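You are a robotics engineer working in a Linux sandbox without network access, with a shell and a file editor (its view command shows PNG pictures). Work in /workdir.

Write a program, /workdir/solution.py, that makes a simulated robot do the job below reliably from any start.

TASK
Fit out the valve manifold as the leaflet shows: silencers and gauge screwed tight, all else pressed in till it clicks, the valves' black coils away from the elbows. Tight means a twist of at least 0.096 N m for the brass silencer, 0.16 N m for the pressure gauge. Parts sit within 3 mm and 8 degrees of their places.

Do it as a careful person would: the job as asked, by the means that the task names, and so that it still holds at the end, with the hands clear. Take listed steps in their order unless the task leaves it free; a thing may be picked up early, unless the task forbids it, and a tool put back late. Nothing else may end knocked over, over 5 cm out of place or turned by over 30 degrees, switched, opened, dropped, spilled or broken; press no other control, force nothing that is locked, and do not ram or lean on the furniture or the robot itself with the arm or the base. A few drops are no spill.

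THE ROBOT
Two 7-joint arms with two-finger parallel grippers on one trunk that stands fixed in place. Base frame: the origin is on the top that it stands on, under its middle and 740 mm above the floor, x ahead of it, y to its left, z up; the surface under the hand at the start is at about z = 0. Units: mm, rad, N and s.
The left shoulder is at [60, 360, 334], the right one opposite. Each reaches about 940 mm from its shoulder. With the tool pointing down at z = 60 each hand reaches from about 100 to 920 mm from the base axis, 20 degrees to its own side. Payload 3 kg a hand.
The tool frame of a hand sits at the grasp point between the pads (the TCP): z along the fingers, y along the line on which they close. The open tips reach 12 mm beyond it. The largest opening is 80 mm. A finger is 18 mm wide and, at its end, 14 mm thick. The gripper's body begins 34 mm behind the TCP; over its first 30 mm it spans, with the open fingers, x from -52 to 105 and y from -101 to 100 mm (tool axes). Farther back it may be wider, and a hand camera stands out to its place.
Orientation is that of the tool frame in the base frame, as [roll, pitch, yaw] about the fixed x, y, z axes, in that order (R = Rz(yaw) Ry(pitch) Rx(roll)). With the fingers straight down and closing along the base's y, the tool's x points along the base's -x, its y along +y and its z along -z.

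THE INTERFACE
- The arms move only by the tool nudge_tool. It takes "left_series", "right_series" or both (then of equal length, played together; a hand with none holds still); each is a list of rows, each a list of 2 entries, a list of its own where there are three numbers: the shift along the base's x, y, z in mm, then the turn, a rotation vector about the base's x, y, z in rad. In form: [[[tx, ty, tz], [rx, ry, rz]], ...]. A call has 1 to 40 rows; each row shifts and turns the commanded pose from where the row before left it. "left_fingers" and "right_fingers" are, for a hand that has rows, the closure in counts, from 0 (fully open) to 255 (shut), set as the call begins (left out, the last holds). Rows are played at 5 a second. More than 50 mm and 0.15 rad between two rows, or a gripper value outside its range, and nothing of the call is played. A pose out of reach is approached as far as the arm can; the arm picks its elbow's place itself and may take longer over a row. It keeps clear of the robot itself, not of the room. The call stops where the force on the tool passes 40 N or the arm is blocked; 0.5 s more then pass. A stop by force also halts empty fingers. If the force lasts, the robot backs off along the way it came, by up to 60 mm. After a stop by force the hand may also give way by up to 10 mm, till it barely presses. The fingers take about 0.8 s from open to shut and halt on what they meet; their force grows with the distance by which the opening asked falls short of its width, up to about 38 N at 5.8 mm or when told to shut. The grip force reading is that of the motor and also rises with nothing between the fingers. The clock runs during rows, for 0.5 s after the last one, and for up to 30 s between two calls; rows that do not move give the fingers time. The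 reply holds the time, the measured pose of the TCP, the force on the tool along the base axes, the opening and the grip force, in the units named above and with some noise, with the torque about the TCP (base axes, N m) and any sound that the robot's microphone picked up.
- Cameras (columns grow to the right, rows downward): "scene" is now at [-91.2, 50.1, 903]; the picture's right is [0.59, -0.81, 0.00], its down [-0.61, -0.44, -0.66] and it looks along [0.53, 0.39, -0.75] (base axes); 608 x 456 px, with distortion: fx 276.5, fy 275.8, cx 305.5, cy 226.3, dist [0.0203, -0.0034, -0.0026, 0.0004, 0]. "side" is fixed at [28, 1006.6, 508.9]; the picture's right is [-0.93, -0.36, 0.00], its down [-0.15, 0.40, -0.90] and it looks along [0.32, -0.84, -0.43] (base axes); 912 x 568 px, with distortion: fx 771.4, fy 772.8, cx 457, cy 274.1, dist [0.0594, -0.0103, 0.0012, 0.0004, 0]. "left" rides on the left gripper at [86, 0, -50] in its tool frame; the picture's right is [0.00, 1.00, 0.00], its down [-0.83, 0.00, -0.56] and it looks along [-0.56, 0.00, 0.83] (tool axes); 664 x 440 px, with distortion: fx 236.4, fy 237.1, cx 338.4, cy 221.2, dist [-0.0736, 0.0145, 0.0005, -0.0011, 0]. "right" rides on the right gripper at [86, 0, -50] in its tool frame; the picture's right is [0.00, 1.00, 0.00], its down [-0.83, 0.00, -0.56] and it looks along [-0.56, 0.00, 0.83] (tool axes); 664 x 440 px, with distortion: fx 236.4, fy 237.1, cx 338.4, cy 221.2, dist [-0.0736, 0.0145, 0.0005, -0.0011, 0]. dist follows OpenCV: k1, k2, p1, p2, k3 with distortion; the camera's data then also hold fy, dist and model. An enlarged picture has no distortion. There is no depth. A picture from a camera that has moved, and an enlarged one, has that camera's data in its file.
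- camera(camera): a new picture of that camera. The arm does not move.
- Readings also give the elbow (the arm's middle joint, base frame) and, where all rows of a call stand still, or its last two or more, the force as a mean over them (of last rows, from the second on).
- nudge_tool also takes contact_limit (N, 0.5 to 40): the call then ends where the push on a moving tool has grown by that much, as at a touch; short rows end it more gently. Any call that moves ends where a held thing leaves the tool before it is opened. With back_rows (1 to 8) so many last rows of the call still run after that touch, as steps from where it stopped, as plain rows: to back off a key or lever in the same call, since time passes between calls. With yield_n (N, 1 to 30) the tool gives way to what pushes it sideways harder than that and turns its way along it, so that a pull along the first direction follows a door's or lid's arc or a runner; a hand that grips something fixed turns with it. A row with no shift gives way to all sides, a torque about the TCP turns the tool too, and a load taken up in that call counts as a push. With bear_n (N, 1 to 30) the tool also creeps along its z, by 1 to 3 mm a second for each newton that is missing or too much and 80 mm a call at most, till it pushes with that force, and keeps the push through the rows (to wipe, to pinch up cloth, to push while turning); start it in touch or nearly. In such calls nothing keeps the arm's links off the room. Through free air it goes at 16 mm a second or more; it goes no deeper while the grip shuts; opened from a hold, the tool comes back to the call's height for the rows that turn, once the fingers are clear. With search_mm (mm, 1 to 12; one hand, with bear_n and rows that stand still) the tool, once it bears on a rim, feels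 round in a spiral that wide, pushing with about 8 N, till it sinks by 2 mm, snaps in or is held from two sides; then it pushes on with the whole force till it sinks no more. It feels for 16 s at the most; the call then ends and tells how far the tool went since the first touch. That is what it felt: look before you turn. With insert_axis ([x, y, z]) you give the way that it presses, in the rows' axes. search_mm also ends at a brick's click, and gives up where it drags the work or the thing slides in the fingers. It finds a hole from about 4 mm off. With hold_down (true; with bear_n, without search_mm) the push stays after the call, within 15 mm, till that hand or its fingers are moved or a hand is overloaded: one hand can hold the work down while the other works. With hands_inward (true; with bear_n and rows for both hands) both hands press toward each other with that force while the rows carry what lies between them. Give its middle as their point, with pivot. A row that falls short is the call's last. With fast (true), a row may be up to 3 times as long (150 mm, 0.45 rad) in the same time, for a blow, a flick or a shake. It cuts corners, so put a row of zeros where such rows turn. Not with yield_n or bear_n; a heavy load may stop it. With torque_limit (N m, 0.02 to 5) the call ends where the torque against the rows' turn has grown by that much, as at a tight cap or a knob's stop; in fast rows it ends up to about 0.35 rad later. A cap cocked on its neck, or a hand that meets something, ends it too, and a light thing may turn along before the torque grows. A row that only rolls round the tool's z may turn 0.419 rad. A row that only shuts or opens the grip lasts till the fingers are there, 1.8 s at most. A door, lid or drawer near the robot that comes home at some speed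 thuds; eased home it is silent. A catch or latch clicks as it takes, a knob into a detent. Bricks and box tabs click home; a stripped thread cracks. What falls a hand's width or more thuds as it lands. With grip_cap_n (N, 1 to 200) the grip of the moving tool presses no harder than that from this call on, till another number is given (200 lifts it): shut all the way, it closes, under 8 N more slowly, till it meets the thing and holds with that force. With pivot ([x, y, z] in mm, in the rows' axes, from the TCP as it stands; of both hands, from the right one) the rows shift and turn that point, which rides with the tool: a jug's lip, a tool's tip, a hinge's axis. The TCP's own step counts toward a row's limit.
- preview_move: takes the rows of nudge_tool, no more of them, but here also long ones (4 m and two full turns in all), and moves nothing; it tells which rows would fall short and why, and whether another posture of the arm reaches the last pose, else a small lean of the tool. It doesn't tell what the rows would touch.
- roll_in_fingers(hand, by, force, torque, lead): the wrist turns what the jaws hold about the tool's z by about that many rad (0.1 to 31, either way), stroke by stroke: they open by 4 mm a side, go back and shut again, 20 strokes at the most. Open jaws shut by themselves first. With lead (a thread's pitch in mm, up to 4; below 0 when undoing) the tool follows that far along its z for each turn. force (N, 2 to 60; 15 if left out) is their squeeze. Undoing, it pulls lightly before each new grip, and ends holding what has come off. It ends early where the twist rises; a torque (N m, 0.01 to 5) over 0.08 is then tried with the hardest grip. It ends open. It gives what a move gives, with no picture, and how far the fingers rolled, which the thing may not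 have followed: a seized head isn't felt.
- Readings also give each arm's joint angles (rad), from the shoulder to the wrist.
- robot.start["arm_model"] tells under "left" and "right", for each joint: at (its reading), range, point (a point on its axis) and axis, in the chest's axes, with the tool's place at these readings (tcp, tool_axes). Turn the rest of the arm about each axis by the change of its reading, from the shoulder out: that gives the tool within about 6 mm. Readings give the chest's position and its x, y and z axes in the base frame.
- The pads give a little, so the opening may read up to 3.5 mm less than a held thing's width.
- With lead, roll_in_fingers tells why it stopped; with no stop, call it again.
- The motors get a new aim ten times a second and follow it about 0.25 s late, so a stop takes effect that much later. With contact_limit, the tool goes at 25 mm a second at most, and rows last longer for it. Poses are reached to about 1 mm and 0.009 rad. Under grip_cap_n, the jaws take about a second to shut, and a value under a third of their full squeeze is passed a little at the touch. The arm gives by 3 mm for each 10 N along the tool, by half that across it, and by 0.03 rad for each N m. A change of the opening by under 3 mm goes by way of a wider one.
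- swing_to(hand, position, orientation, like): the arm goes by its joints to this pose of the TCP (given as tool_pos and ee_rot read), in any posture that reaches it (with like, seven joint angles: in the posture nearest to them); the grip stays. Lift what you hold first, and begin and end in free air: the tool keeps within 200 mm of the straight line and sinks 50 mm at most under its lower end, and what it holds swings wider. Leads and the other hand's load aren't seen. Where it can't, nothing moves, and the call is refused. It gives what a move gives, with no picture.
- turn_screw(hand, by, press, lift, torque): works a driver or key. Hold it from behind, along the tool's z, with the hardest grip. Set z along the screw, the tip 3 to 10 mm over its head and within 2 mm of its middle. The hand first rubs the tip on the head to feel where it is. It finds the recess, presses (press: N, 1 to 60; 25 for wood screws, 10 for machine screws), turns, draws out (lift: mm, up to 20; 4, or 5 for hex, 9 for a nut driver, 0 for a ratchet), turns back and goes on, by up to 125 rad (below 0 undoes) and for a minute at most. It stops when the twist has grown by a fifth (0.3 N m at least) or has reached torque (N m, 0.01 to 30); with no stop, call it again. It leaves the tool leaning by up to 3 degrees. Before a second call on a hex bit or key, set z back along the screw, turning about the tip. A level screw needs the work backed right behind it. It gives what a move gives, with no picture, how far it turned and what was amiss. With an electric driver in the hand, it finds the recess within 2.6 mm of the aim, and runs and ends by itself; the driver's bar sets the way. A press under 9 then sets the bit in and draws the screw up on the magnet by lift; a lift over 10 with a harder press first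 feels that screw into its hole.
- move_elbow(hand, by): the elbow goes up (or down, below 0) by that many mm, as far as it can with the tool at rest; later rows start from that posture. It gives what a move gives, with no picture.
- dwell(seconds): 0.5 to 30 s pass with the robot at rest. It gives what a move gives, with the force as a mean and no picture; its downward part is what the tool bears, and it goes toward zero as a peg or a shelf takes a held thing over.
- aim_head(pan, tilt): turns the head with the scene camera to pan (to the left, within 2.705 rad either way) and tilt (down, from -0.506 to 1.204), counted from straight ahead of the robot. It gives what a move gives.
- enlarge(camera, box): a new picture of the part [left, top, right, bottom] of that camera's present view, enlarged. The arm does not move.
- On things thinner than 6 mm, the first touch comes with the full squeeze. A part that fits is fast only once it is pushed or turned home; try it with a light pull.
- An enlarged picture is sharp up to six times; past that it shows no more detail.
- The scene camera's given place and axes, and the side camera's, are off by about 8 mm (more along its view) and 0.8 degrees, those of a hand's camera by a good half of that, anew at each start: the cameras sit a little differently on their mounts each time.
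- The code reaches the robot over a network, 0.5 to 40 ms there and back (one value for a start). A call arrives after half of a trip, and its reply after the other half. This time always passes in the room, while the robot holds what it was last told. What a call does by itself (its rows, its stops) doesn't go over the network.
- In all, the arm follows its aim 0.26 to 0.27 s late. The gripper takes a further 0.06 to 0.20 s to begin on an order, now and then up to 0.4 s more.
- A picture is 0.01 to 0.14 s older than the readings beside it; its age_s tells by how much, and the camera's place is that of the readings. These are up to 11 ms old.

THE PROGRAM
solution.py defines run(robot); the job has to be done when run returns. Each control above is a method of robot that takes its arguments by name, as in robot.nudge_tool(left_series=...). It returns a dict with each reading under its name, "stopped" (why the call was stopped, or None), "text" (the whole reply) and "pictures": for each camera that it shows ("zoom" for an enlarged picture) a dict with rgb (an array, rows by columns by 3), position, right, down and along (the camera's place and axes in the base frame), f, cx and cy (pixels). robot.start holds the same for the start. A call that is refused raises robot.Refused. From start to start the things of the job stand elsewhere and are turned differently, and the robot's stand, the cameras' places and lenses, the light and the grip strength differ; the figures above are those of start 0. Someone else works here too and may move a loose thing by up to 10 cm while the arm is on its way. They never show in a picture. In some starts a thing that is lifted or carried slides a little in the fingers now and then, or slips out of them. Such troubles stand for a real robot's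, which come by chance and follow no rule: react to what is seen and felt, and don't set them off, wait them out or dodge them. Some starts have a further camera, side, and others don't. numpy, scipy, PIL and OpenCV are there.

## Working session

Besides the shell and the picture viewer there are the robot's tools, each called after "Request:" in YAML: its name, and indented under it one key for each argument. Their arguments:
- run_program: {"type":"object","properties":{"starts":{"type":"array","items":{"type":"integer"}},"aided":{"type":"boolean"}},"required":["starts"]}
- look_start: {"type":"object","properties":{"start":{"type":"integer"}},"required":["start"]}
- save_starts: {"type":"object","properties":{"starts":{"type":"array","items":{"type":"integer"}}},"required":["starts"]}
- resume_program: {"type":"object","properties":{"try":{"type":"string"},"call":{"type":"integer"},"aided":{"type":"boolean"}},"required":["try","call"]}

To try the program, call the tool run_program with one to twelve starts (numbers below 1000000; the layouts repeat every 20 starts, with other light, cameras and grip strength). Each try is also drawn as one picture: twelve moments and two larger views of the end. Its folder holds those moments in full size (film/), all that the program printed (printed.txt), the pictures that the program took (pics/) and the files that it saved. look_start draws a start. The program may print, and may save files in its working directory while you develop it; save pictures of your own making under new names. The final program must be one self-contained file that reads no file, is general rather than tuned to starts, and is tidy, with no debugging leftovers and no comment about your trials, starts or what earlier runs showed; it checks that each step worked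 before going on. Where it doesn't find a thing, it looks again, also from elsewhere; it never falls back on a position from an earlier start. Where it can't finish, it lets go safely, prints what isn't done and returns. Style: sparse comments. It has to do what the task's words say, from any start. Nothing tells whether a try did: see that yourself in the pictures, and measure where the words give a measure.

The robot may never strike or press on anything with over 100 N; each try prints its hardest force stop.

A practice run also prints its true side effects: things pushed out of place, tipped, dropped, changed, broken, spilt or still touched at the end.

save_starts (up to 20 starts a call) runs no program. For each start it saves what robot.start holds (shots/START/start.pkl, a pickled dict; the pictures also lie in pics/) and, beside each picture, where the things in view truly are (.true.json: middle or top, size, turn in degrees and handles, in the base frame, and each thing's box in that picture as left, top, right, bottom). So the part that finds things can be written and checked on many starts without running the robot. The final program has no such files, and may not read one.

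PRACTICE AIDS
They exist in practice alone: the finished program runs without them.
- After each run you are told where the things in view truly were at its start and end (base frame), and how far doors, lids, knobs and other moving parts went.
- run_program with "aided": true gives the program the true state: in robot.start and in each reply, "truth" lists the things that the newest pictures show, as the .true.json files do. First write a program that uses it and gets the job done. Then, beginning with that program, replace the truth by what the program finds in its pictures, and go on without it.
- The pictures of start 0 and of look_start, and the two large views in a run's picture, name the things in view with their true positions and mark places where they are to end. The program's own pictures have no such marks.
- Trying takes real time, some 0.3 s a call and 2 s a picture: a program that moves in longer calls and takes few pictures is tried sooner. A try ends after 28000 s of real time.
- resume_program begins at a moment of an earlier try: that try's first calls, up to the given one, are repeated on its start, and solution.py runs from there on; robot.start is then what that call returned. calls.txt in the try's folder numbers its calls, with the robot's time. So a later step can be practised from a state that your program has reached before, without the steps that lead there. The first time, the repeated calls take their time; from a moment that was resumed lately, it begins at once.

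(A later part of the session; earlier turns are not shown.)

```bash
cd /workdir && ls && wc -l src/*.py devlib.py
```

```text
D.pkl
b.sh
cal0.py
cal1.py
cal10.py
cal11.py
cal12.py
cal2.py
cal3.py
cal4.py
cal5.py
cal6.py
cal7.py
cal8.py
cal9.py
clut20.pkl
clut21.pkl
clut22.pkl
clut25.pkl
clut28.pkl
clut29.pkl
clut32.pkl
clut33.pkl
clut34.pkl
clut37.pkl
col0.py
col1.py
cols.pkl
dbg1.py
dbg2.py
dbg3.py
det0.py
det1.py
det2.py
det3.py
det4.py
devlib.py
dg
dump.py
ed.py
found0.pkl
found12.pkl
found13.pkl
found14.pkl
found2.pkl
found20.pkl
found21.pkl
found22.pkl
found25.pkl
found28.pkl
found29.pkl
found32.pkl
found33.pkl
found34.pkl
found37.pkl
found5.pkl
found8.pkl
found9.pkl
kin.py
kin0.py
lib0.py
load.py
m006.pkl
m1.py
m10.py
m11.py
m2.py
m2h.py
m3.py
m4.py
m5.py
m6.py
m7.py
m8.py
m9.py
mock.py
mont.py
near20.pkl
near21.pkl
near22.pkl
near25.pkl
near28.pkl
near29.pkl
near32.pkl
near33.pkl
near34.pkl
near37.pkl
o1.txt
o2.txt
off.py
p0.py
p1.py
p2.py
pics
plan0.py
prep.pkl
prep.py
prof.py
raw.py
runs
shape.py
shape2.py
shots
solution.py
src
start0
t1.py
t2.py
t3.py
t4.py
t5.py
t6.py
t7.py
t8.py
t9.py
tru.py
two.sh
v
x1.py
x2.py
x3.py
   138 src/a_geo.py
   133 src/b_arm.py
   326 src/c_rig.py
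   133 src/d0_things.py
    65 src/da_kinds.py
    62 src/db_world.py
    90 src/e_cal.py
   306 src/f_find.py
   196 src/g_world.py
   382 src/h_plan.py
   383 src/i_job.py
    43 devlib.py
  2257 total
```

```bash
cd /workdir && cat src/a_geo.py src/b_arm.py
```

```text
"""Fits out the valve manifold in the leaflet's order.

The hand cameras are calibrated on the manifold's holes and the parts are found by fitting solid
models to the pictures. A part that lies is set upright by passing it from hand to hand.
"""
import collections
import contextlib
import functools
import itertools
import warnings

import cv2
import numpy as np
from scipy import ndimage
from scipy.optimize import least_squares
from scipy.sparse.csgraph import dijkstra
from scipy.spatial import ConvexHull, cKDTree
from scipy.spatial.transform import Rotation

HANDS = ("left", "right")
OTHER = {"left": "right", "right": "left"}
X, Y, Z = np.eye(3)
RNG = np.random.default_rng(1)
warnings.filterwarnings("ignore", "Gimbal lock")


class Trouble(Exception):
    """A step did not work; the caller may try again."""


class Refusal(Trouble):
    """The robot did not carry out a call."""


class Hopeless(Exception):
    """The job cannot be finished."""


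# ---------------------------------------------------------------- geometry

def unit(v):
    v = np.asarray(v, float)
    return v / np.maximum(np.linalg.norm(v, axis=-1, keepdims=True), 1e-12)


def turn(axis, degrees):
    return Rotation.from_rotvec(unit(axis) * np.radians(degrees)).as_matrix()


def rotvec(R):
    return Rotation.from_matrix(R).as_rotvec()


def pose(p=(0, 0, 0), R=np.eye(3)):
    p, R = np.asarray(p, float), np.asarray(R, float)
    T = np.zeros(np.broadcast_shapes(p.shape[:-1], R.shape[:-2]) + (4, 4))
    T[..., :3, :3], T[..., :3, 3], T[..., 3, 3] = R, p, 1
    return T


def inverse(T):
    R = np.swapaxes(T[..., :3, :3], -1, -2)
    return pose(-(R @ T[..., :3, 3:])[..., 0], R)


def apply(T, points):
    return points @ np.swapaxes(T[..., :3, :3], -1, -2) + T[..., None, :3, 3]


def shifted(T, by):
    return pose(T[..., :3, 3] + by, T[..., :3, :3])


def stepped(T, step):
    """T shifted by step[:3] and turned about its own origin by step[3:], both in base axes."""
    return pose(T[:3, 3] + step[..., :3], Rotation.from_rotvec(step[..., 3:]).as_matrix() @ T[:3, :3])


def difference(A, B):
    return np.r_[B[:3, 3] - A[:3, 3], rotvec(B[:3, :3] @ A[:3, :3].T)]


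def gap(A, B):
    """Distance in mm and angle in degrees between two poses."""
    d = difference(A, B)
    return np.linalg.norm(d[:3]), np.degrees(np.linalg.norm(d[3:]))


def pointing_down(yaw):
    return turn(Z, yaw) @ np.diag([-1.0, 1, -1])


def direction(azimuth, tilt):
    return turn(Z, azimuth) @ turn(Y, tilt) @ Z


def angle_about(axis, a, b):
    return np.arctan2(np.cross(a, b) @ axis, (a * b).sum(-1) - (a @ axis) * (b @ axis))


def two_turns(u, v, a, b):
    """The angles about u and, before that, about v, square to it, that take each a to b; with their rows."""
    square = (a * a).sum(1) - (b @ u) ** 2 - (a @ v) ** 2
    k = np.flatnonzero(square > 0)
    side = np.r_[np.sqrt(square[k]), -np.sqrt(square[k])]
    k = np.r_[k, k]
    between = np.c_[b[k] @ u, a[k] @ v, side] @ [u, v, np.cross(u, v)]
    return k, angle_about(u, between, b[k]), angle_about(v, a[k], between)


def distances(a, b):
    """Between all points of a (..., n, 3) and of b (..., m, 3)."""
    squares = (a * a).sum(-1)[..., None] + (b * b).sum(-1)[..., None, :] - 2 * a @ np.swapaxes(b, -1, -2)
    return np.sqrt(np.maximum(squares, 0))


def box_distance(points, boxes):
    """Least signed distance of points (..., n, 3) to axis-parallel boxes (m, 2, 3)."""
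    least = np.full(points.shape[:-2], np.inf)
    if points.shape[-2] == 0:
        return least
    for low, high in np.asarray(boxes, points.dtype):
        d = np.maximum(low - points, points - high)
        out = np.maximum(d, 0)
        deepest = np.maximum(np.maximum(d[..., 0], d[..., 1]), d[..., 2])
        d = np.sqrt(np.einsum("...k,...k", out, out)) + np.minimum(deepest, 0)
        least = np.minimum(least, d.min(-1))
    return least


def box_skin(boxes, spacing):
    skins = []
    for low, high in np.asarray(boxes, float):
        axes = [np.linspace(a, b, int(np.ceil((b - a) / spacing)) + 1) for a, b in zip(low, high)]
        grid = np.stack(np.meshgrid(*axes), -1).reshape(-1, 3)
        skins.append(grid[((grid == low) | (grid == high)).any(1)])
    return np.vstack(skins)


# ---------------------------------------------------------------- the robot's own shape and reach

CAMERA = pose([86, 0, -50], np.array([[0, 1, 0], [-0.8269, 0, -0.5624], [-0.5624, 0, 0.8269]]).T)
PALM = np.array([[[-21, -97, -60], [21, 97, -34]],
                 [[-14, -103, -100], [14, 103, -38]],
                 [[-29, -92, -105], [29, 92, -60]],
                 [[-53, -18, -85], [-20, 18, -43]],
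                 [[67, -17, -92], [117, 17, -44]],
                 [[20, -10, -112], [86, 10, -60]],
                 [[-45, -45, -165], [45, 45, -105]],
                 [[-36, -92, -148], [36, 90, -105]]], float)
PALM_SKIN = box_skin(PALM, 25)

# Spheres that cover the right arm with all joints at zero: link, centre from the shoulder, radius.
SPHERES = np.array([
    (0, 0, 0, -300, 78), (0, 0, 0, -250, 74), (0, 0, 0, -200, 66), (0, 0, 0, -155, 62),
    (1, 0, 0, -110, 64), (1, 0, -25, -60, 62), (1, 0, 25, -60, 62), (1, 0, -68, 0, 60), (1, 0, 68, 0, 60),
    (1, 0, 0, 0, 60), (2, 0, 0, 100, 70), (2, 0, 0, 190, 62),
    (3, 20, 0, 260, 70), (3, 82, -52, 316, 62), (3, 82, 52, 316, 62),
    (4, 0, 0, 400, 70), (4, 0, 0, 480, 62), (5, 0, 20, 530, 60),
    (5, 0, 75, 580, 45), (5, 0, 80, 640, 42), (5, 0, 70, 700, 56),
    (6, 0, 0, 700, 54), (6, -45, 0, 700, 50), (6, -88, 0, 655, 48), (6, -88, 0, 720, 48)], float)
LINK, RADIUS = SPHERES[:, 0].astype(int), SPHERES[:, 4]


def fingers(opening):
    h = opening / 2
    one = np.array([[[-9, h, -6], [9, h + 14.5, 12]],
                    [[-10.7, h + 8, -14], [10.7, h + 22, -6]],
                    [[-10.7, h + 9, -34], [10.7, h + 27, -14]]])
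    other = one.copy()
    other[:, :, 1] = -one[:, ::-1, 1]
    return np.vstack([one, other])


@functools.lru_cache(maxsize=None)
def hand_skin(opening, spacing):
    """Points all over a hand, more widely spaced farther from the fingers."""
    parts = (fingers(opening), 1), (PALM[[0, 1, 3, 4]], 2), (PALM[[2, 5, 6, 7]], 5)
    return np.vstack([box_skin(boxes, min(spacing * k, 20)) for boxes, k in parts]).astype(np.float32)


class Arm:
    """Seven joints: the first three meet in the shoulder, the fifth and sixth in the wrist."""

    def __init__(self, model, chest):
        self.at = np.array(model["at"])
        self.low, self.high = np.array(model["range"]).T
        self.points = np.array(model["point"]) + chest
        self.axes = unit(model["axis"])
        self.tool = pose(np.array(model["tcp"]) + chest,
                         Rotation.from_matrix(np.array(model["tool_axes"]).T).as_matrix())
        self.shoulder, self.wrist = (
            self.points[j] + self.axes[j] * ((self.points[j + 1] - self.points[j]) @ self.axes[j]) for j in (0, 4))
        stretched = inverse(self.links(np.zeros((1, 7)))[0, LINK])
        mirror = [1, -np.sign(self.shoulder[1]), 1]
        self.centres = apply(stretched, (SPHERES[:, 1:4] * mirror + self.shoulder)[:, None])

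    def joint(self, j, change):
        cross, change = np.cross(np.eye(3), self.axes[j]), change[:, None, None]
        R = np.eye(3) + np.sin(change) * cross + (1 - np.cos(change)) * (cross @ cross)
        return pose(self.points[j] - R @ self.points[j], R)

    def links(self, q):
        frames = [np.broadcast_to(np.eye(4), (len(q), 4, 4))]
        for j in range(7):
            frames.append(frames[-1] @ self.joint(j, q[:, j] - self.at[j]))
        return np.stack(frames, 1)

    def tcp(self, q):
        return self.links(np.atleast_2d(q))[:, 7] @ self.tool

    def body(self, q):
        """Sphere centres and tool poses for joint angles (n, 7)."""
        frames = self.links(q)
        return apply(frames[:, LINK], self.centres)[:, :, 0], frames[:, 7] @ self.tool

    def slack(self, q):
        return np.minimum(q - self.low, self.high - q)

    def awkwardness(self, q):
        tight = np.maximum(0.45 - self.slack(q), 0)
        straight = np.maximum(0.9 - q[..., 3], 0)
        return 0.8 * q[..., 2] ** 2 + 10 * ((tight ** 2).sum(-1) + straight ** 2) + 0.25 * np.abs(q[..., 4])

    def solve(self, T, last):
        """All postures for tool poses T with the last joint's angles: the pose's index and the joints."""
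        def moved(U, point):
            return apply(U, point[None])[:, 0]

        forearm = T @ inverse(self.tool) @ self.joint(6, self.at[6] - last)
        upper, lower = np.cross(self.axes[3], [self.shoulder, self.wrist] - self.points[3])
        span = ((moved(forearm, self.wrist) - self.shoulder) ** 2).sum(1)
        cosine = (upper @ upper + lower @ lower - span) / 2 / np.linalg.norm(upper) / np.linalg.norm(lower)
        index = np.flatnonzero(np.abs(cosine) < 1)
        folded = angle_about(self.axes[3], lower, upper)
        elbow = folded - np.sign(folded) * np.arccos(cosine[index])
        k, q5, q6 = two_turns(self.axes[4], self.axes[5], moved(inverse(forearm[index]), self.shoulder) - self.wrist,
                              moved(self.joint(3, -elbow), self.shoulder) - self.wrist)
        index, rest = index[k], np.c_[elbow[k], q5, q6]
        R = (forearm[index] @ inverse(self.joint(3, elbow[k]) @ self.joint(4, q5) @ self.joint(5, q6)))[:, :3, :3]
        k, q1, q2 = two_turns(self.axes[0], self.axes[1], np.tile(self.axes[2], (len(R), 1)), R @ self.axes[2])
        left = np.swapaxes((self.joint(0, q1) @ self.joint(1, q2))[:, :3, :3], 1, 2) @ R[k]
        q3 = angle_about(self.axes[2], self.axes[1], left @ self.axes[1])
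        q = np.c_[q1, q2, q3, rest[k], last[index[k]] - self.at[6]] + self.at
        start = (self.low + self.high) / 2 - np.pi
        q = (q - start) % (2 * np.pi) + start
        good = self.slack(q).min(1) > 0.05
        return index[k][good], q[good]

    def postures(self, T):
        last = np.linspace(self.low[6] + 0.1, self.high[6] - 0.1, 56)
        index, q = self.solve(np.repeat(T, len(last), 0), np.tile(last, len(T)))
        return index // len(last), q

    def follow(self, T, q):
        """For tool poses T, the postures nearest to the postures q; NaN where there is none."""
        changes = np.linspace(-0.3, 0.3, 7)
        index, found = self.solve(np.repeat(T, len(changes), 0), (q[:, 6:] + changes).ravel())
        index //= len(changes)
        way = np.linalg.norm(found - q[index], axis=1)
        order = np.argsort(-way)
        order = order[way[order] < 1.2]
        nearest = np.full(q.shape, np.nan)
        nearest[index[order]] = found[order]
        return nearest

    def self_clearance(self, centres, tools):
        near, far = LINK <= 2, LINK >= 5
        outer = np.concatenate([apply(tools, PALM_SKIN), centres[:, far]], 1)
        radii = np.r_[np.zeros(len(PALM_SKIN)), RADIUS[far]]
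        return (distances(centres[:, near], outer) - RADIUS[near, None] - radii).min((1, 2))
```

```bash
cd /workdir && cat src/c_rig.py
```

```text
class View:
    """An enlarged picture of a hand camera."""

    def __init__(self, picture, hand, rig):
        self.rgb, self.hand, self.tool, self.mounts = picture["rgb"], hand, rig.tool(hand), rig.mounts
        self.hands = [(rig.opening(h), rig.tool(h)) for h in HANDS]
        self.f, self.centre = picture["f"], np.array([picture["cx"], picture["cy"]])
        self.size = np.array(self.rgb.shape[1::-1])

    @property
    def pose(self):
        return self.tool @ self.mounts[self.hand]

    def smooth(self):
        return cv2.GaussianBlur(self.rgb.astype(np.float32), (0, 0), 0.8)

    def scale(self, point):
        """Pixels to the millimetre at a point."""
        return self.f / max((point - self.pose[:3, 3]) @ self.pose[:3, 2], 1)

    def project(self, points, T=None):
        T = self.pose if T is None else T
        local = (points - T[:3, 3]) @ T[:3, :3]
        return local[..., :2] / np.maximum(local[..., 2:], 1) * self.f + self.centre

    def rays(self, pixels, T=None):
        T = self.pose if T is None else T
        flat = (pixels - self.centre) / self.f
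        return flat @ T[:3, :2].T + T[:3, 2]

    def on_plane(self, pixels, z, T=None):
        T = self.pose if T is None else T
        rays = self.rays(pixels, T)
        return T[:3, 3] + rays * (z - T[2, 3]) / np.minimum(rays[..., 2:], -1e-3)

    def shows(self, pixels, border=0):
        return ((pixels >= border) & (pixels <= self.size - 1 - border)).all(-1)


class Rig:
    """The robot with its readings, its pictures and its ways round what stands on the bench."""

    MAST = np.linspace([20, 0, 0], [-100, 0, 900], 12)
    SIDE_WALL = -505

    def __init__(self, robot):
        self.robot, self.state = robot, robot.start
        chest = np.array(robot.start["chest position"])
        self.arms = {h: Arm(robot.start["arm_model"][h], chest) for h in HANDS}
        self.mounts = {h: CAMERA for h in HANDS}
        self.loads = {h: np.zeros((0, 3)) for h in HANDS}
        self.aims = {h: self.tool(h) for h in HANDS}
        self.furniture, self.floor, self.parked, self.clicked = None, None, {}, False

    def call(self, name, **arguments):
        try:
            reply = getattr(self.robot, name)(**arguments)
        except self.robot.Refused as refusal:
            raise Refusal(f"{name} was refused: {refusal}") from refusal
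        TRUTH[0] = reply.get("truth")  # DEV
        NOTE(name, arguments, reply)  # DEV
        if "left_tool_pos" in reply:
            self.state = reply
        self.clicked |= any(word in str(reply.get("heard")) for word in ("snap", "click"))
        return reply

    def tool(self, hand):
        return pose(self.state[hand + "_tool_pos"],
                    Rotation.from_euler("xyz", self.state[hand + "_ee_rot"]).as_matrix())

    def joints(self, hand):
        return np.array(self.state[hand + "_joint angles"])

    def opening(self, hand):
        return self.state[hand + "_opening"]

    def force(self, hand):
        return np.array(self.state[hand + "_contact_force"])

    # ---- room for the arms

    def clearance(self, hand, q, other_q=None, at_work=False, hands_meet=False):
        """Free millimetres round the arm, beyond the margins, for each of the postures q.

        The things near a hand that is at work, and a hand that it meets, are checked more finely elsewhere.
        """
        arm = self.arms[hand]
        centres, tools = arm.body(q)
        points = apply(tools, np.vstack([hand_skin(round(self.opening(hand)), 20), self.loads[hand]]))
        balls, radii = centres[:, LINK >= 2], RADIUS[LINK >= 2]
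        other_q = self.joints(OTHER[hand]) if other_q is None else other_q
        others, other_tool = (a[0] for a in self.arms[OTHER[hand]].body(other_q[None]))
        others, other_radii = np.vstack([others, self.MAST]), np.r_[RADIUS, np.full(len(self.MAST), 70)]
        other_hand = np.vstack([PALM, fingers(self.opening(OTHER[hand])), [[[-35, -35, -20], [35, 35, 45]]]])
        local = inverse(other_tool)
        gaps = [arm.self_clearance(centres, tools) - 24,
                (balls[..., 2] - radii).min(1) - 75,
                (balls[..., 1] - radii).min(1) - self.SIDE_WALL,
                (self.furniture.query(balls, distance_upper_bound=150)[0] - radii).min(1) - (3 if at_work else 15),
                (distances(balls, others) - radii[:, None] - other_radii).min((1, 2)) - 22,
                (distances(points, others) - other_radii).min((1, 2)) - 26,
                (box_distance(apply(local, balls)[:, :, None], other_hand) - radii).min(1) - 26]
        if not at_work:
            gaps.append(self.floor.headroom(points) - 10)
        if not hands_meet:
            gaps.append(box_distance(apply(local, points), other_hand) - 15)
        GAPS[:] = gaps  # DEV
        return np.min(gaps, 0)

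    def too_low(self, T, opening, load=np.zeros((0, 3))):
        """By how much a hand at T is under the height from which it can travel."""
        return 12 - self.floor.headroom(apply(T, np.vstack([hand_skin(round(opening), 20), load])))

    def route(self, hand, goal, direct):
        """Postures that lead to the goal through free air."""
        arm, start = self.arms[hand], self.joints(hand)
        ends = np.minimum(self.clearance(hand, np.array([start, goal])) - 2, 0)

        def passable(a, b):
            q = np.linspace(a, b, int(np.abs(b - a).max() / 0.035) + 3)
            away = np.abs(q[:, None] - [start, goal]).max(2)
            need = np.minimum(ends + 150 * away, 8).min(1)
            return all((self.clearance(hand, q[k::4]) >= need[k::4]).all() for k in (2, 0, 1, 3)
                       if len(q) > k)

        if direct and passable(start, goal):
            return [goal]
        lifts = [(q, up * Z + out * unit((arm.tcp(q)[0, :3, 3] - arm.shoulder) * [1, 1, 0]))
                 for q in (start, goal) for up, out in ((40, 0), (100, 0), (200, 0), (20, 70), (80, 120))]
        q = arm.follow(np.array([shifted(arm.tcp(q)[0], by) for q, by in lifts]), np.array([q for q, _ in lifts]))
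        q = np.vstack([start, q[np.isfinite(q[:, 0])]])
        nodes, known = np.vstack([start, goal, q[self.clearance(hand, q) > 5]]), {(0, 1): False}
        for spread in (0.2, 0.35, 0.5, 0.7):
            q = start + RNG.random((60, 1)) * (goal - start) + RNG.normal(0, spread, (60, 7))
            q[:, 1] -= RNG.random(60) * 0.4
            q = np.clip(q, arm.low + 0.22, arm.high - 0.22)
            nodes = np.vstack([nodes, q[self.clearance(hand, q) > 20][:25]])
            cost = np.linalg.norm(nodes[:, None] - nodes, axis=2) + 0.4
            for _ in range(60):
                for (i, j), free in known.items():
                    cost[i, j] = cost[j, i] = cost[i, j] if free else 0
                before = dijkstra(cost, indices=1, return_predecessors=True)[1]
                if before[0] < 0:
                    break
                path = [0]
                while path[-1] != 1:
                    path.append(before[path[-1]])
                for edge in zip(path, path[1:]):
                    if edge not in known:
                        known[edge] = passable(*nodes[list(edge)])
                    if not known[edge]:
                        break
                else:
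                    return list(nodes[path[1:]])
        raise Trouble("no free way for the arm")

    def swing(self, hand, q, T=None, retries=2):
        """Goes straight by the joints to the posture q; in legs, where the robot might choose another way."""
        arm, half = self.arms[hand], (self.joints(hand) + q) / 2
        way = arm.tcp(np.linspace(self.joints(hand), q, 9))
        bow = way - np.linspace(way[0], way[-1], 9)
        lean = np.linalg.norm(bow[:, 2, :3], axis=1).max() if len(self.loads[hand]) else 0
        if np.linalg.norm(bow[:, :3, 3], axis=1).max() < 150 and bow[:, 2, 3].min() > -35 and lean < 0.13:
            T = way[-1] if T is None else T
            try:
                reply = self.call("swing_to", hand=hand, position=T[:3, 3].tolist(), like=q.tolist(),
                                  orientation=Rotation.from_matrix(T[:3, :3]).as_euler("xyz").tolist())
            except Refusal:
                SAY("refused", self.joints(hand), q, retries)  # DEV
                if not retries:
                    raise
                retries -= 1
            else:
                self.aims[hand] = self.tool(hand) if reply["stopped"] else T
                dev = self.joints(hand) - q  # DEV
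                if np.abs(dev).max() > 0.35: print("  swing dev", hand, q.round(2), dev.round(2))  # DEV
                if reply["stopped"]:
                    raise Trouble(reply["stopped"])
                return
        self.swing(hand, half, None, retries)
        self.swing(hand, q, T, retries)

    def travel(self, hand, goal, T=None):
        """Brings the arm to the posture goal, whose tool pose is T."""
        low = self.too_low(self.tool(hand), self.opening(hand), self.loads[hand])
        if low > 5:
            self.nudge(hand, min(low, 90) * Z)
        for direct in (True, False, False):
            with contextlib.suppress(Refusal):
                for q in self.route(hand, goal, direct)[:-1]:
                    self.swing(hand, q)
                return self.swing(hand, goal, T)
        raise Trouble("the arm would not swing there")

    def choose(self, hand, poses, costs=0, margin=5, **options):
        """The handiest free posture for one of the tool poses: its index and joint angles."""
        arm = self.arms[hand]
        index, q = arm.postures(poses)
        if len(q):
            cost = (arm.awkwardness(q) + 0.35 * np.linalg.norm(q - self.joints(hand), axis=1)
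                    + np.broadcast_to(costs, len(poses))[index])
            order = np.argsort(cost)
            for batch in np.array_split(order, len(order) // 24 + 1):
                free = batch[self.clearance(hand, q[batch], **options) > margin]
                if len(free):
                    return index[free[0]], q[free[0]]
        raise Trouble("no free posture")

    def reach(self, hand, path, other_q=None, **options):
        """A posture from which the arm can follow a short path of tool poses: its cost and joint angles."""
        arm = self.arms[hand]
        other_q = self.parked[OTHER[hand]] if other_q is None else other_q
        q = arm.postures(path[0][None])[1][:, None]
        for T in path[1:]:
            q = q[np.isfinite(q[:, -1, 0])]
            if len(q):
                q = np.concatenate([q, arm.follow(np.tile(T, (len(q), 1, 1)), q[:, -1])[:, None]], 1)
        q = q[(arm.slack(q) > 0.1).all((1, 2))]
        costs = arm.awkwardness(q).max(1) + 2 * np.maximum(np.abs(q[:, -1] - q[:, 0]).max(1) - 0.5, 0)
        order = np.argsort(costs)
        for batch in (order[:4], order[4::3]):
            if len(batch):
                free = self.clearance(hand, q[batch].reshape(-1, 7), other_q, at_work=True, **options)
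                free = free.reshape(len(batch), -1).min(1)
                total = np.where(free > 1, costs[batch] + np.maximum(15 - free, 0) / 10, np.inf)
                if np.isfinite(total.min()):
                    return total.min(), q[batch[total.argmin()], 0]
        return np.inf, None

    def arrive(self, hand, path, **options):
        """Brings a hand to the beginning of a path, in a posture from which it can follow it."""
        q = self.reach(hand, path, self.joints(OTHER[hand]), **options)[1]
        if q is None:
            raise Trouble("the arm cannot get there")
        self.travel(hand, q, path[0])

    # ---- short straight moves

    def move(self, hand, T, speed=30, rest=0, **options):
        """Takes the tool straight to T at speed mm a row, and then rests for some rows."""
        step = difference(self.aims[hand], T)
        n = int(np.ceil(max(np.linalg.norm(step[:3]) / speed, np.linalg.norm(step[3:]) / 0.12, 1e-6)))
        n = min(n, 40 - rest)
        rows = [(step / n).reshape(2, 3).tolist()] * n + [[[0, 0, 0], [0, 0, 0]]] * rest
        reply = self.call("nudge_tool", **{hand + "_series": rows}, **options)
        short = any("out of reach" in key for key in reply)
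        self.aims[hand] = self.tool(hand) if reply["stopped"] or short or "bear_n" in options else T
        return reply

    def go(self, hand, T, **options):
        """A straight move that should meet nothing."""
        reply = self.move(hand, T, **options)
        if reply["stopped"] or gap(self.tool(hand), T)[0] > 4:
            raise Trouble(f"the hand did not get there: {reply['stopped']}")

    def set_fingers(self, hand, opening):
        self.nudge(hand, np.zeros(3), **{hand + "_fingers": int(np.clip(round(255 * (1 - opening / 80)), 0, 255))})

    def nudge(self, hand, by, **options):
        return self.move(hand, shifted(self.aims[hand], by), **options)

    def roll(self, hand, **options):
        reply = self.call("roll_in_fingers", hand=hand, **options)
        self.aims[hand] = self.tool(hand)
        return reply["stopped"]

    # ---- pictures

    def picture(self, hand, point, width):
        """An enlarged picture that is about width mm wide round a point."""
        lens = self.robot.start["pictures"][hand]
        size = np.array(lens["rgb"].shape[1::-1])
        local = apply(inverse(self.tool(hand) @ self.mounts[hand]), np.array([point], float))[0]
        flat = local[:2] / local[2]
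        r2 = flat @ flat
        middle = flat * (1 + lens["dist"][0] * r2 + lens["dist"][1] * r2 ** 2) * lens["f"]
        half = size / 2 * np.clip(width * lens["f"] / local[2] / size[0], 1 / 6, 1)
        middle = np.clip(middle + [lens["cx"], lens["cy"]], half, size - half)
        return self.enlarge(hand, np.r_[middle - half, middle + half])

    def enlarge(self, hand, box):
        box = np.round(box).astype(int).tolist()
        zoom = self.call("enlarge", camera=hand, box=box)["pictures"]["zoom"]
        view = View(zoom, hand, self)
        keep(view, TAG[0], q=[self.joints(h) for h in HANDS], time=self.state["time"], truth=TRUTH[0])  # DEV
        return view

    def look(self, hand, point, eyes, width, costs=0, askew=0):
        """A picture of a point from one of the eyes; askew puts the point that far off the camera's axis."""
        turns = np.array([pointing_down(yaw) @ turn(Y, pitch) @ turn(X, roll)
                          for yaw in range(0, 360, 30) for pitch in (-25, 0, 25) for roll in (-25, 0, 25)])
        costs = np.repeat(np.broadcast_to(costs, len(eyes)), len(turns))
        eyes, turns = np.repeat(eyes, len(turns), 0), np.tile(turns, (len(eyes), 1, 1))
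        sight = ((point - eyes)[:, None] @ turns @ CAMERA[:3, :3])[:, 0]
        across, below = np.degrees(np.arctan2(sight[:, :2].T, sight[:, 2]))
        good = (np.abs(across - askew) < 20) & (below > -26) & (below < 3)
        poses = pose(eyes - turns @ CAMERA[:3, 3], turns)[good]
        i, q = self.choose(hand, poses, (costs + 1.5 * (1 + turns[:, 2, 2]) + np.abs(across - askew) / 60)[good], 10)
        self.travel(hand, q, poses[i])
        return self.picture(hand, point, width)

    def sweep(self, hand, eye, region):
        """Up to four pictures of a region of the bench from about the eye."""
        tried = list(itertools.product((0, 60, 120), (0, 180, 30, -30, 90, -90), (30, 15)))
        turns = np.array([pointing_down(yaw) @ turn(Y, pitch) for _, yaw, pitch in tried])
        poses = pose(eye + np.outer([out for out, _, _ in tried], X) - turns @ CAMERA[:3, 3], turns)
        costs = [out / 25 + 3 * abs(np.sin(np.radians(yaw))) + (pitch < 30) for out, yaw, pitch in tried]
        i, q = self.choose(hand, poses, costs, 10)
        self.travel(hand, q, poses[i])
        lens = self.robot.start["pictures"][hand]
        whole, views = View(lens, hand, self), []
        for corner in itertools.product((0.14, 0.49), (0.02, 0.36)):
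            covered = whole.on_plane((corner + RNG.random((200, 2)) * 0.37) * whole.size, 0)
            if ((covered > region[0]) & (covered < region[1]))[:, :2].all(1).mean() > 0.2:
                views.append(self.enlarge(hand, np.r_[corner, np.add(corner, 0.37)] * np.tile(whole.size, 2)))
        return views

    def park(self, hand):
        """Takes an arm up and out of the other's way."""
        if hand not in self.parked:
            spot = [420, -280 if hand == "right" else 640, 400]
            self.parked[hand] = self.choose(hand, np.array([pose(spot, pointing_down(a)) for a in (0, 45, -45)]))[1]
        if gap(self.tool(hand), self.arms[hand].tcp(self.parked[hand])[0])[0] > 30:
            self.travel(hand, self.parked[hand])
```

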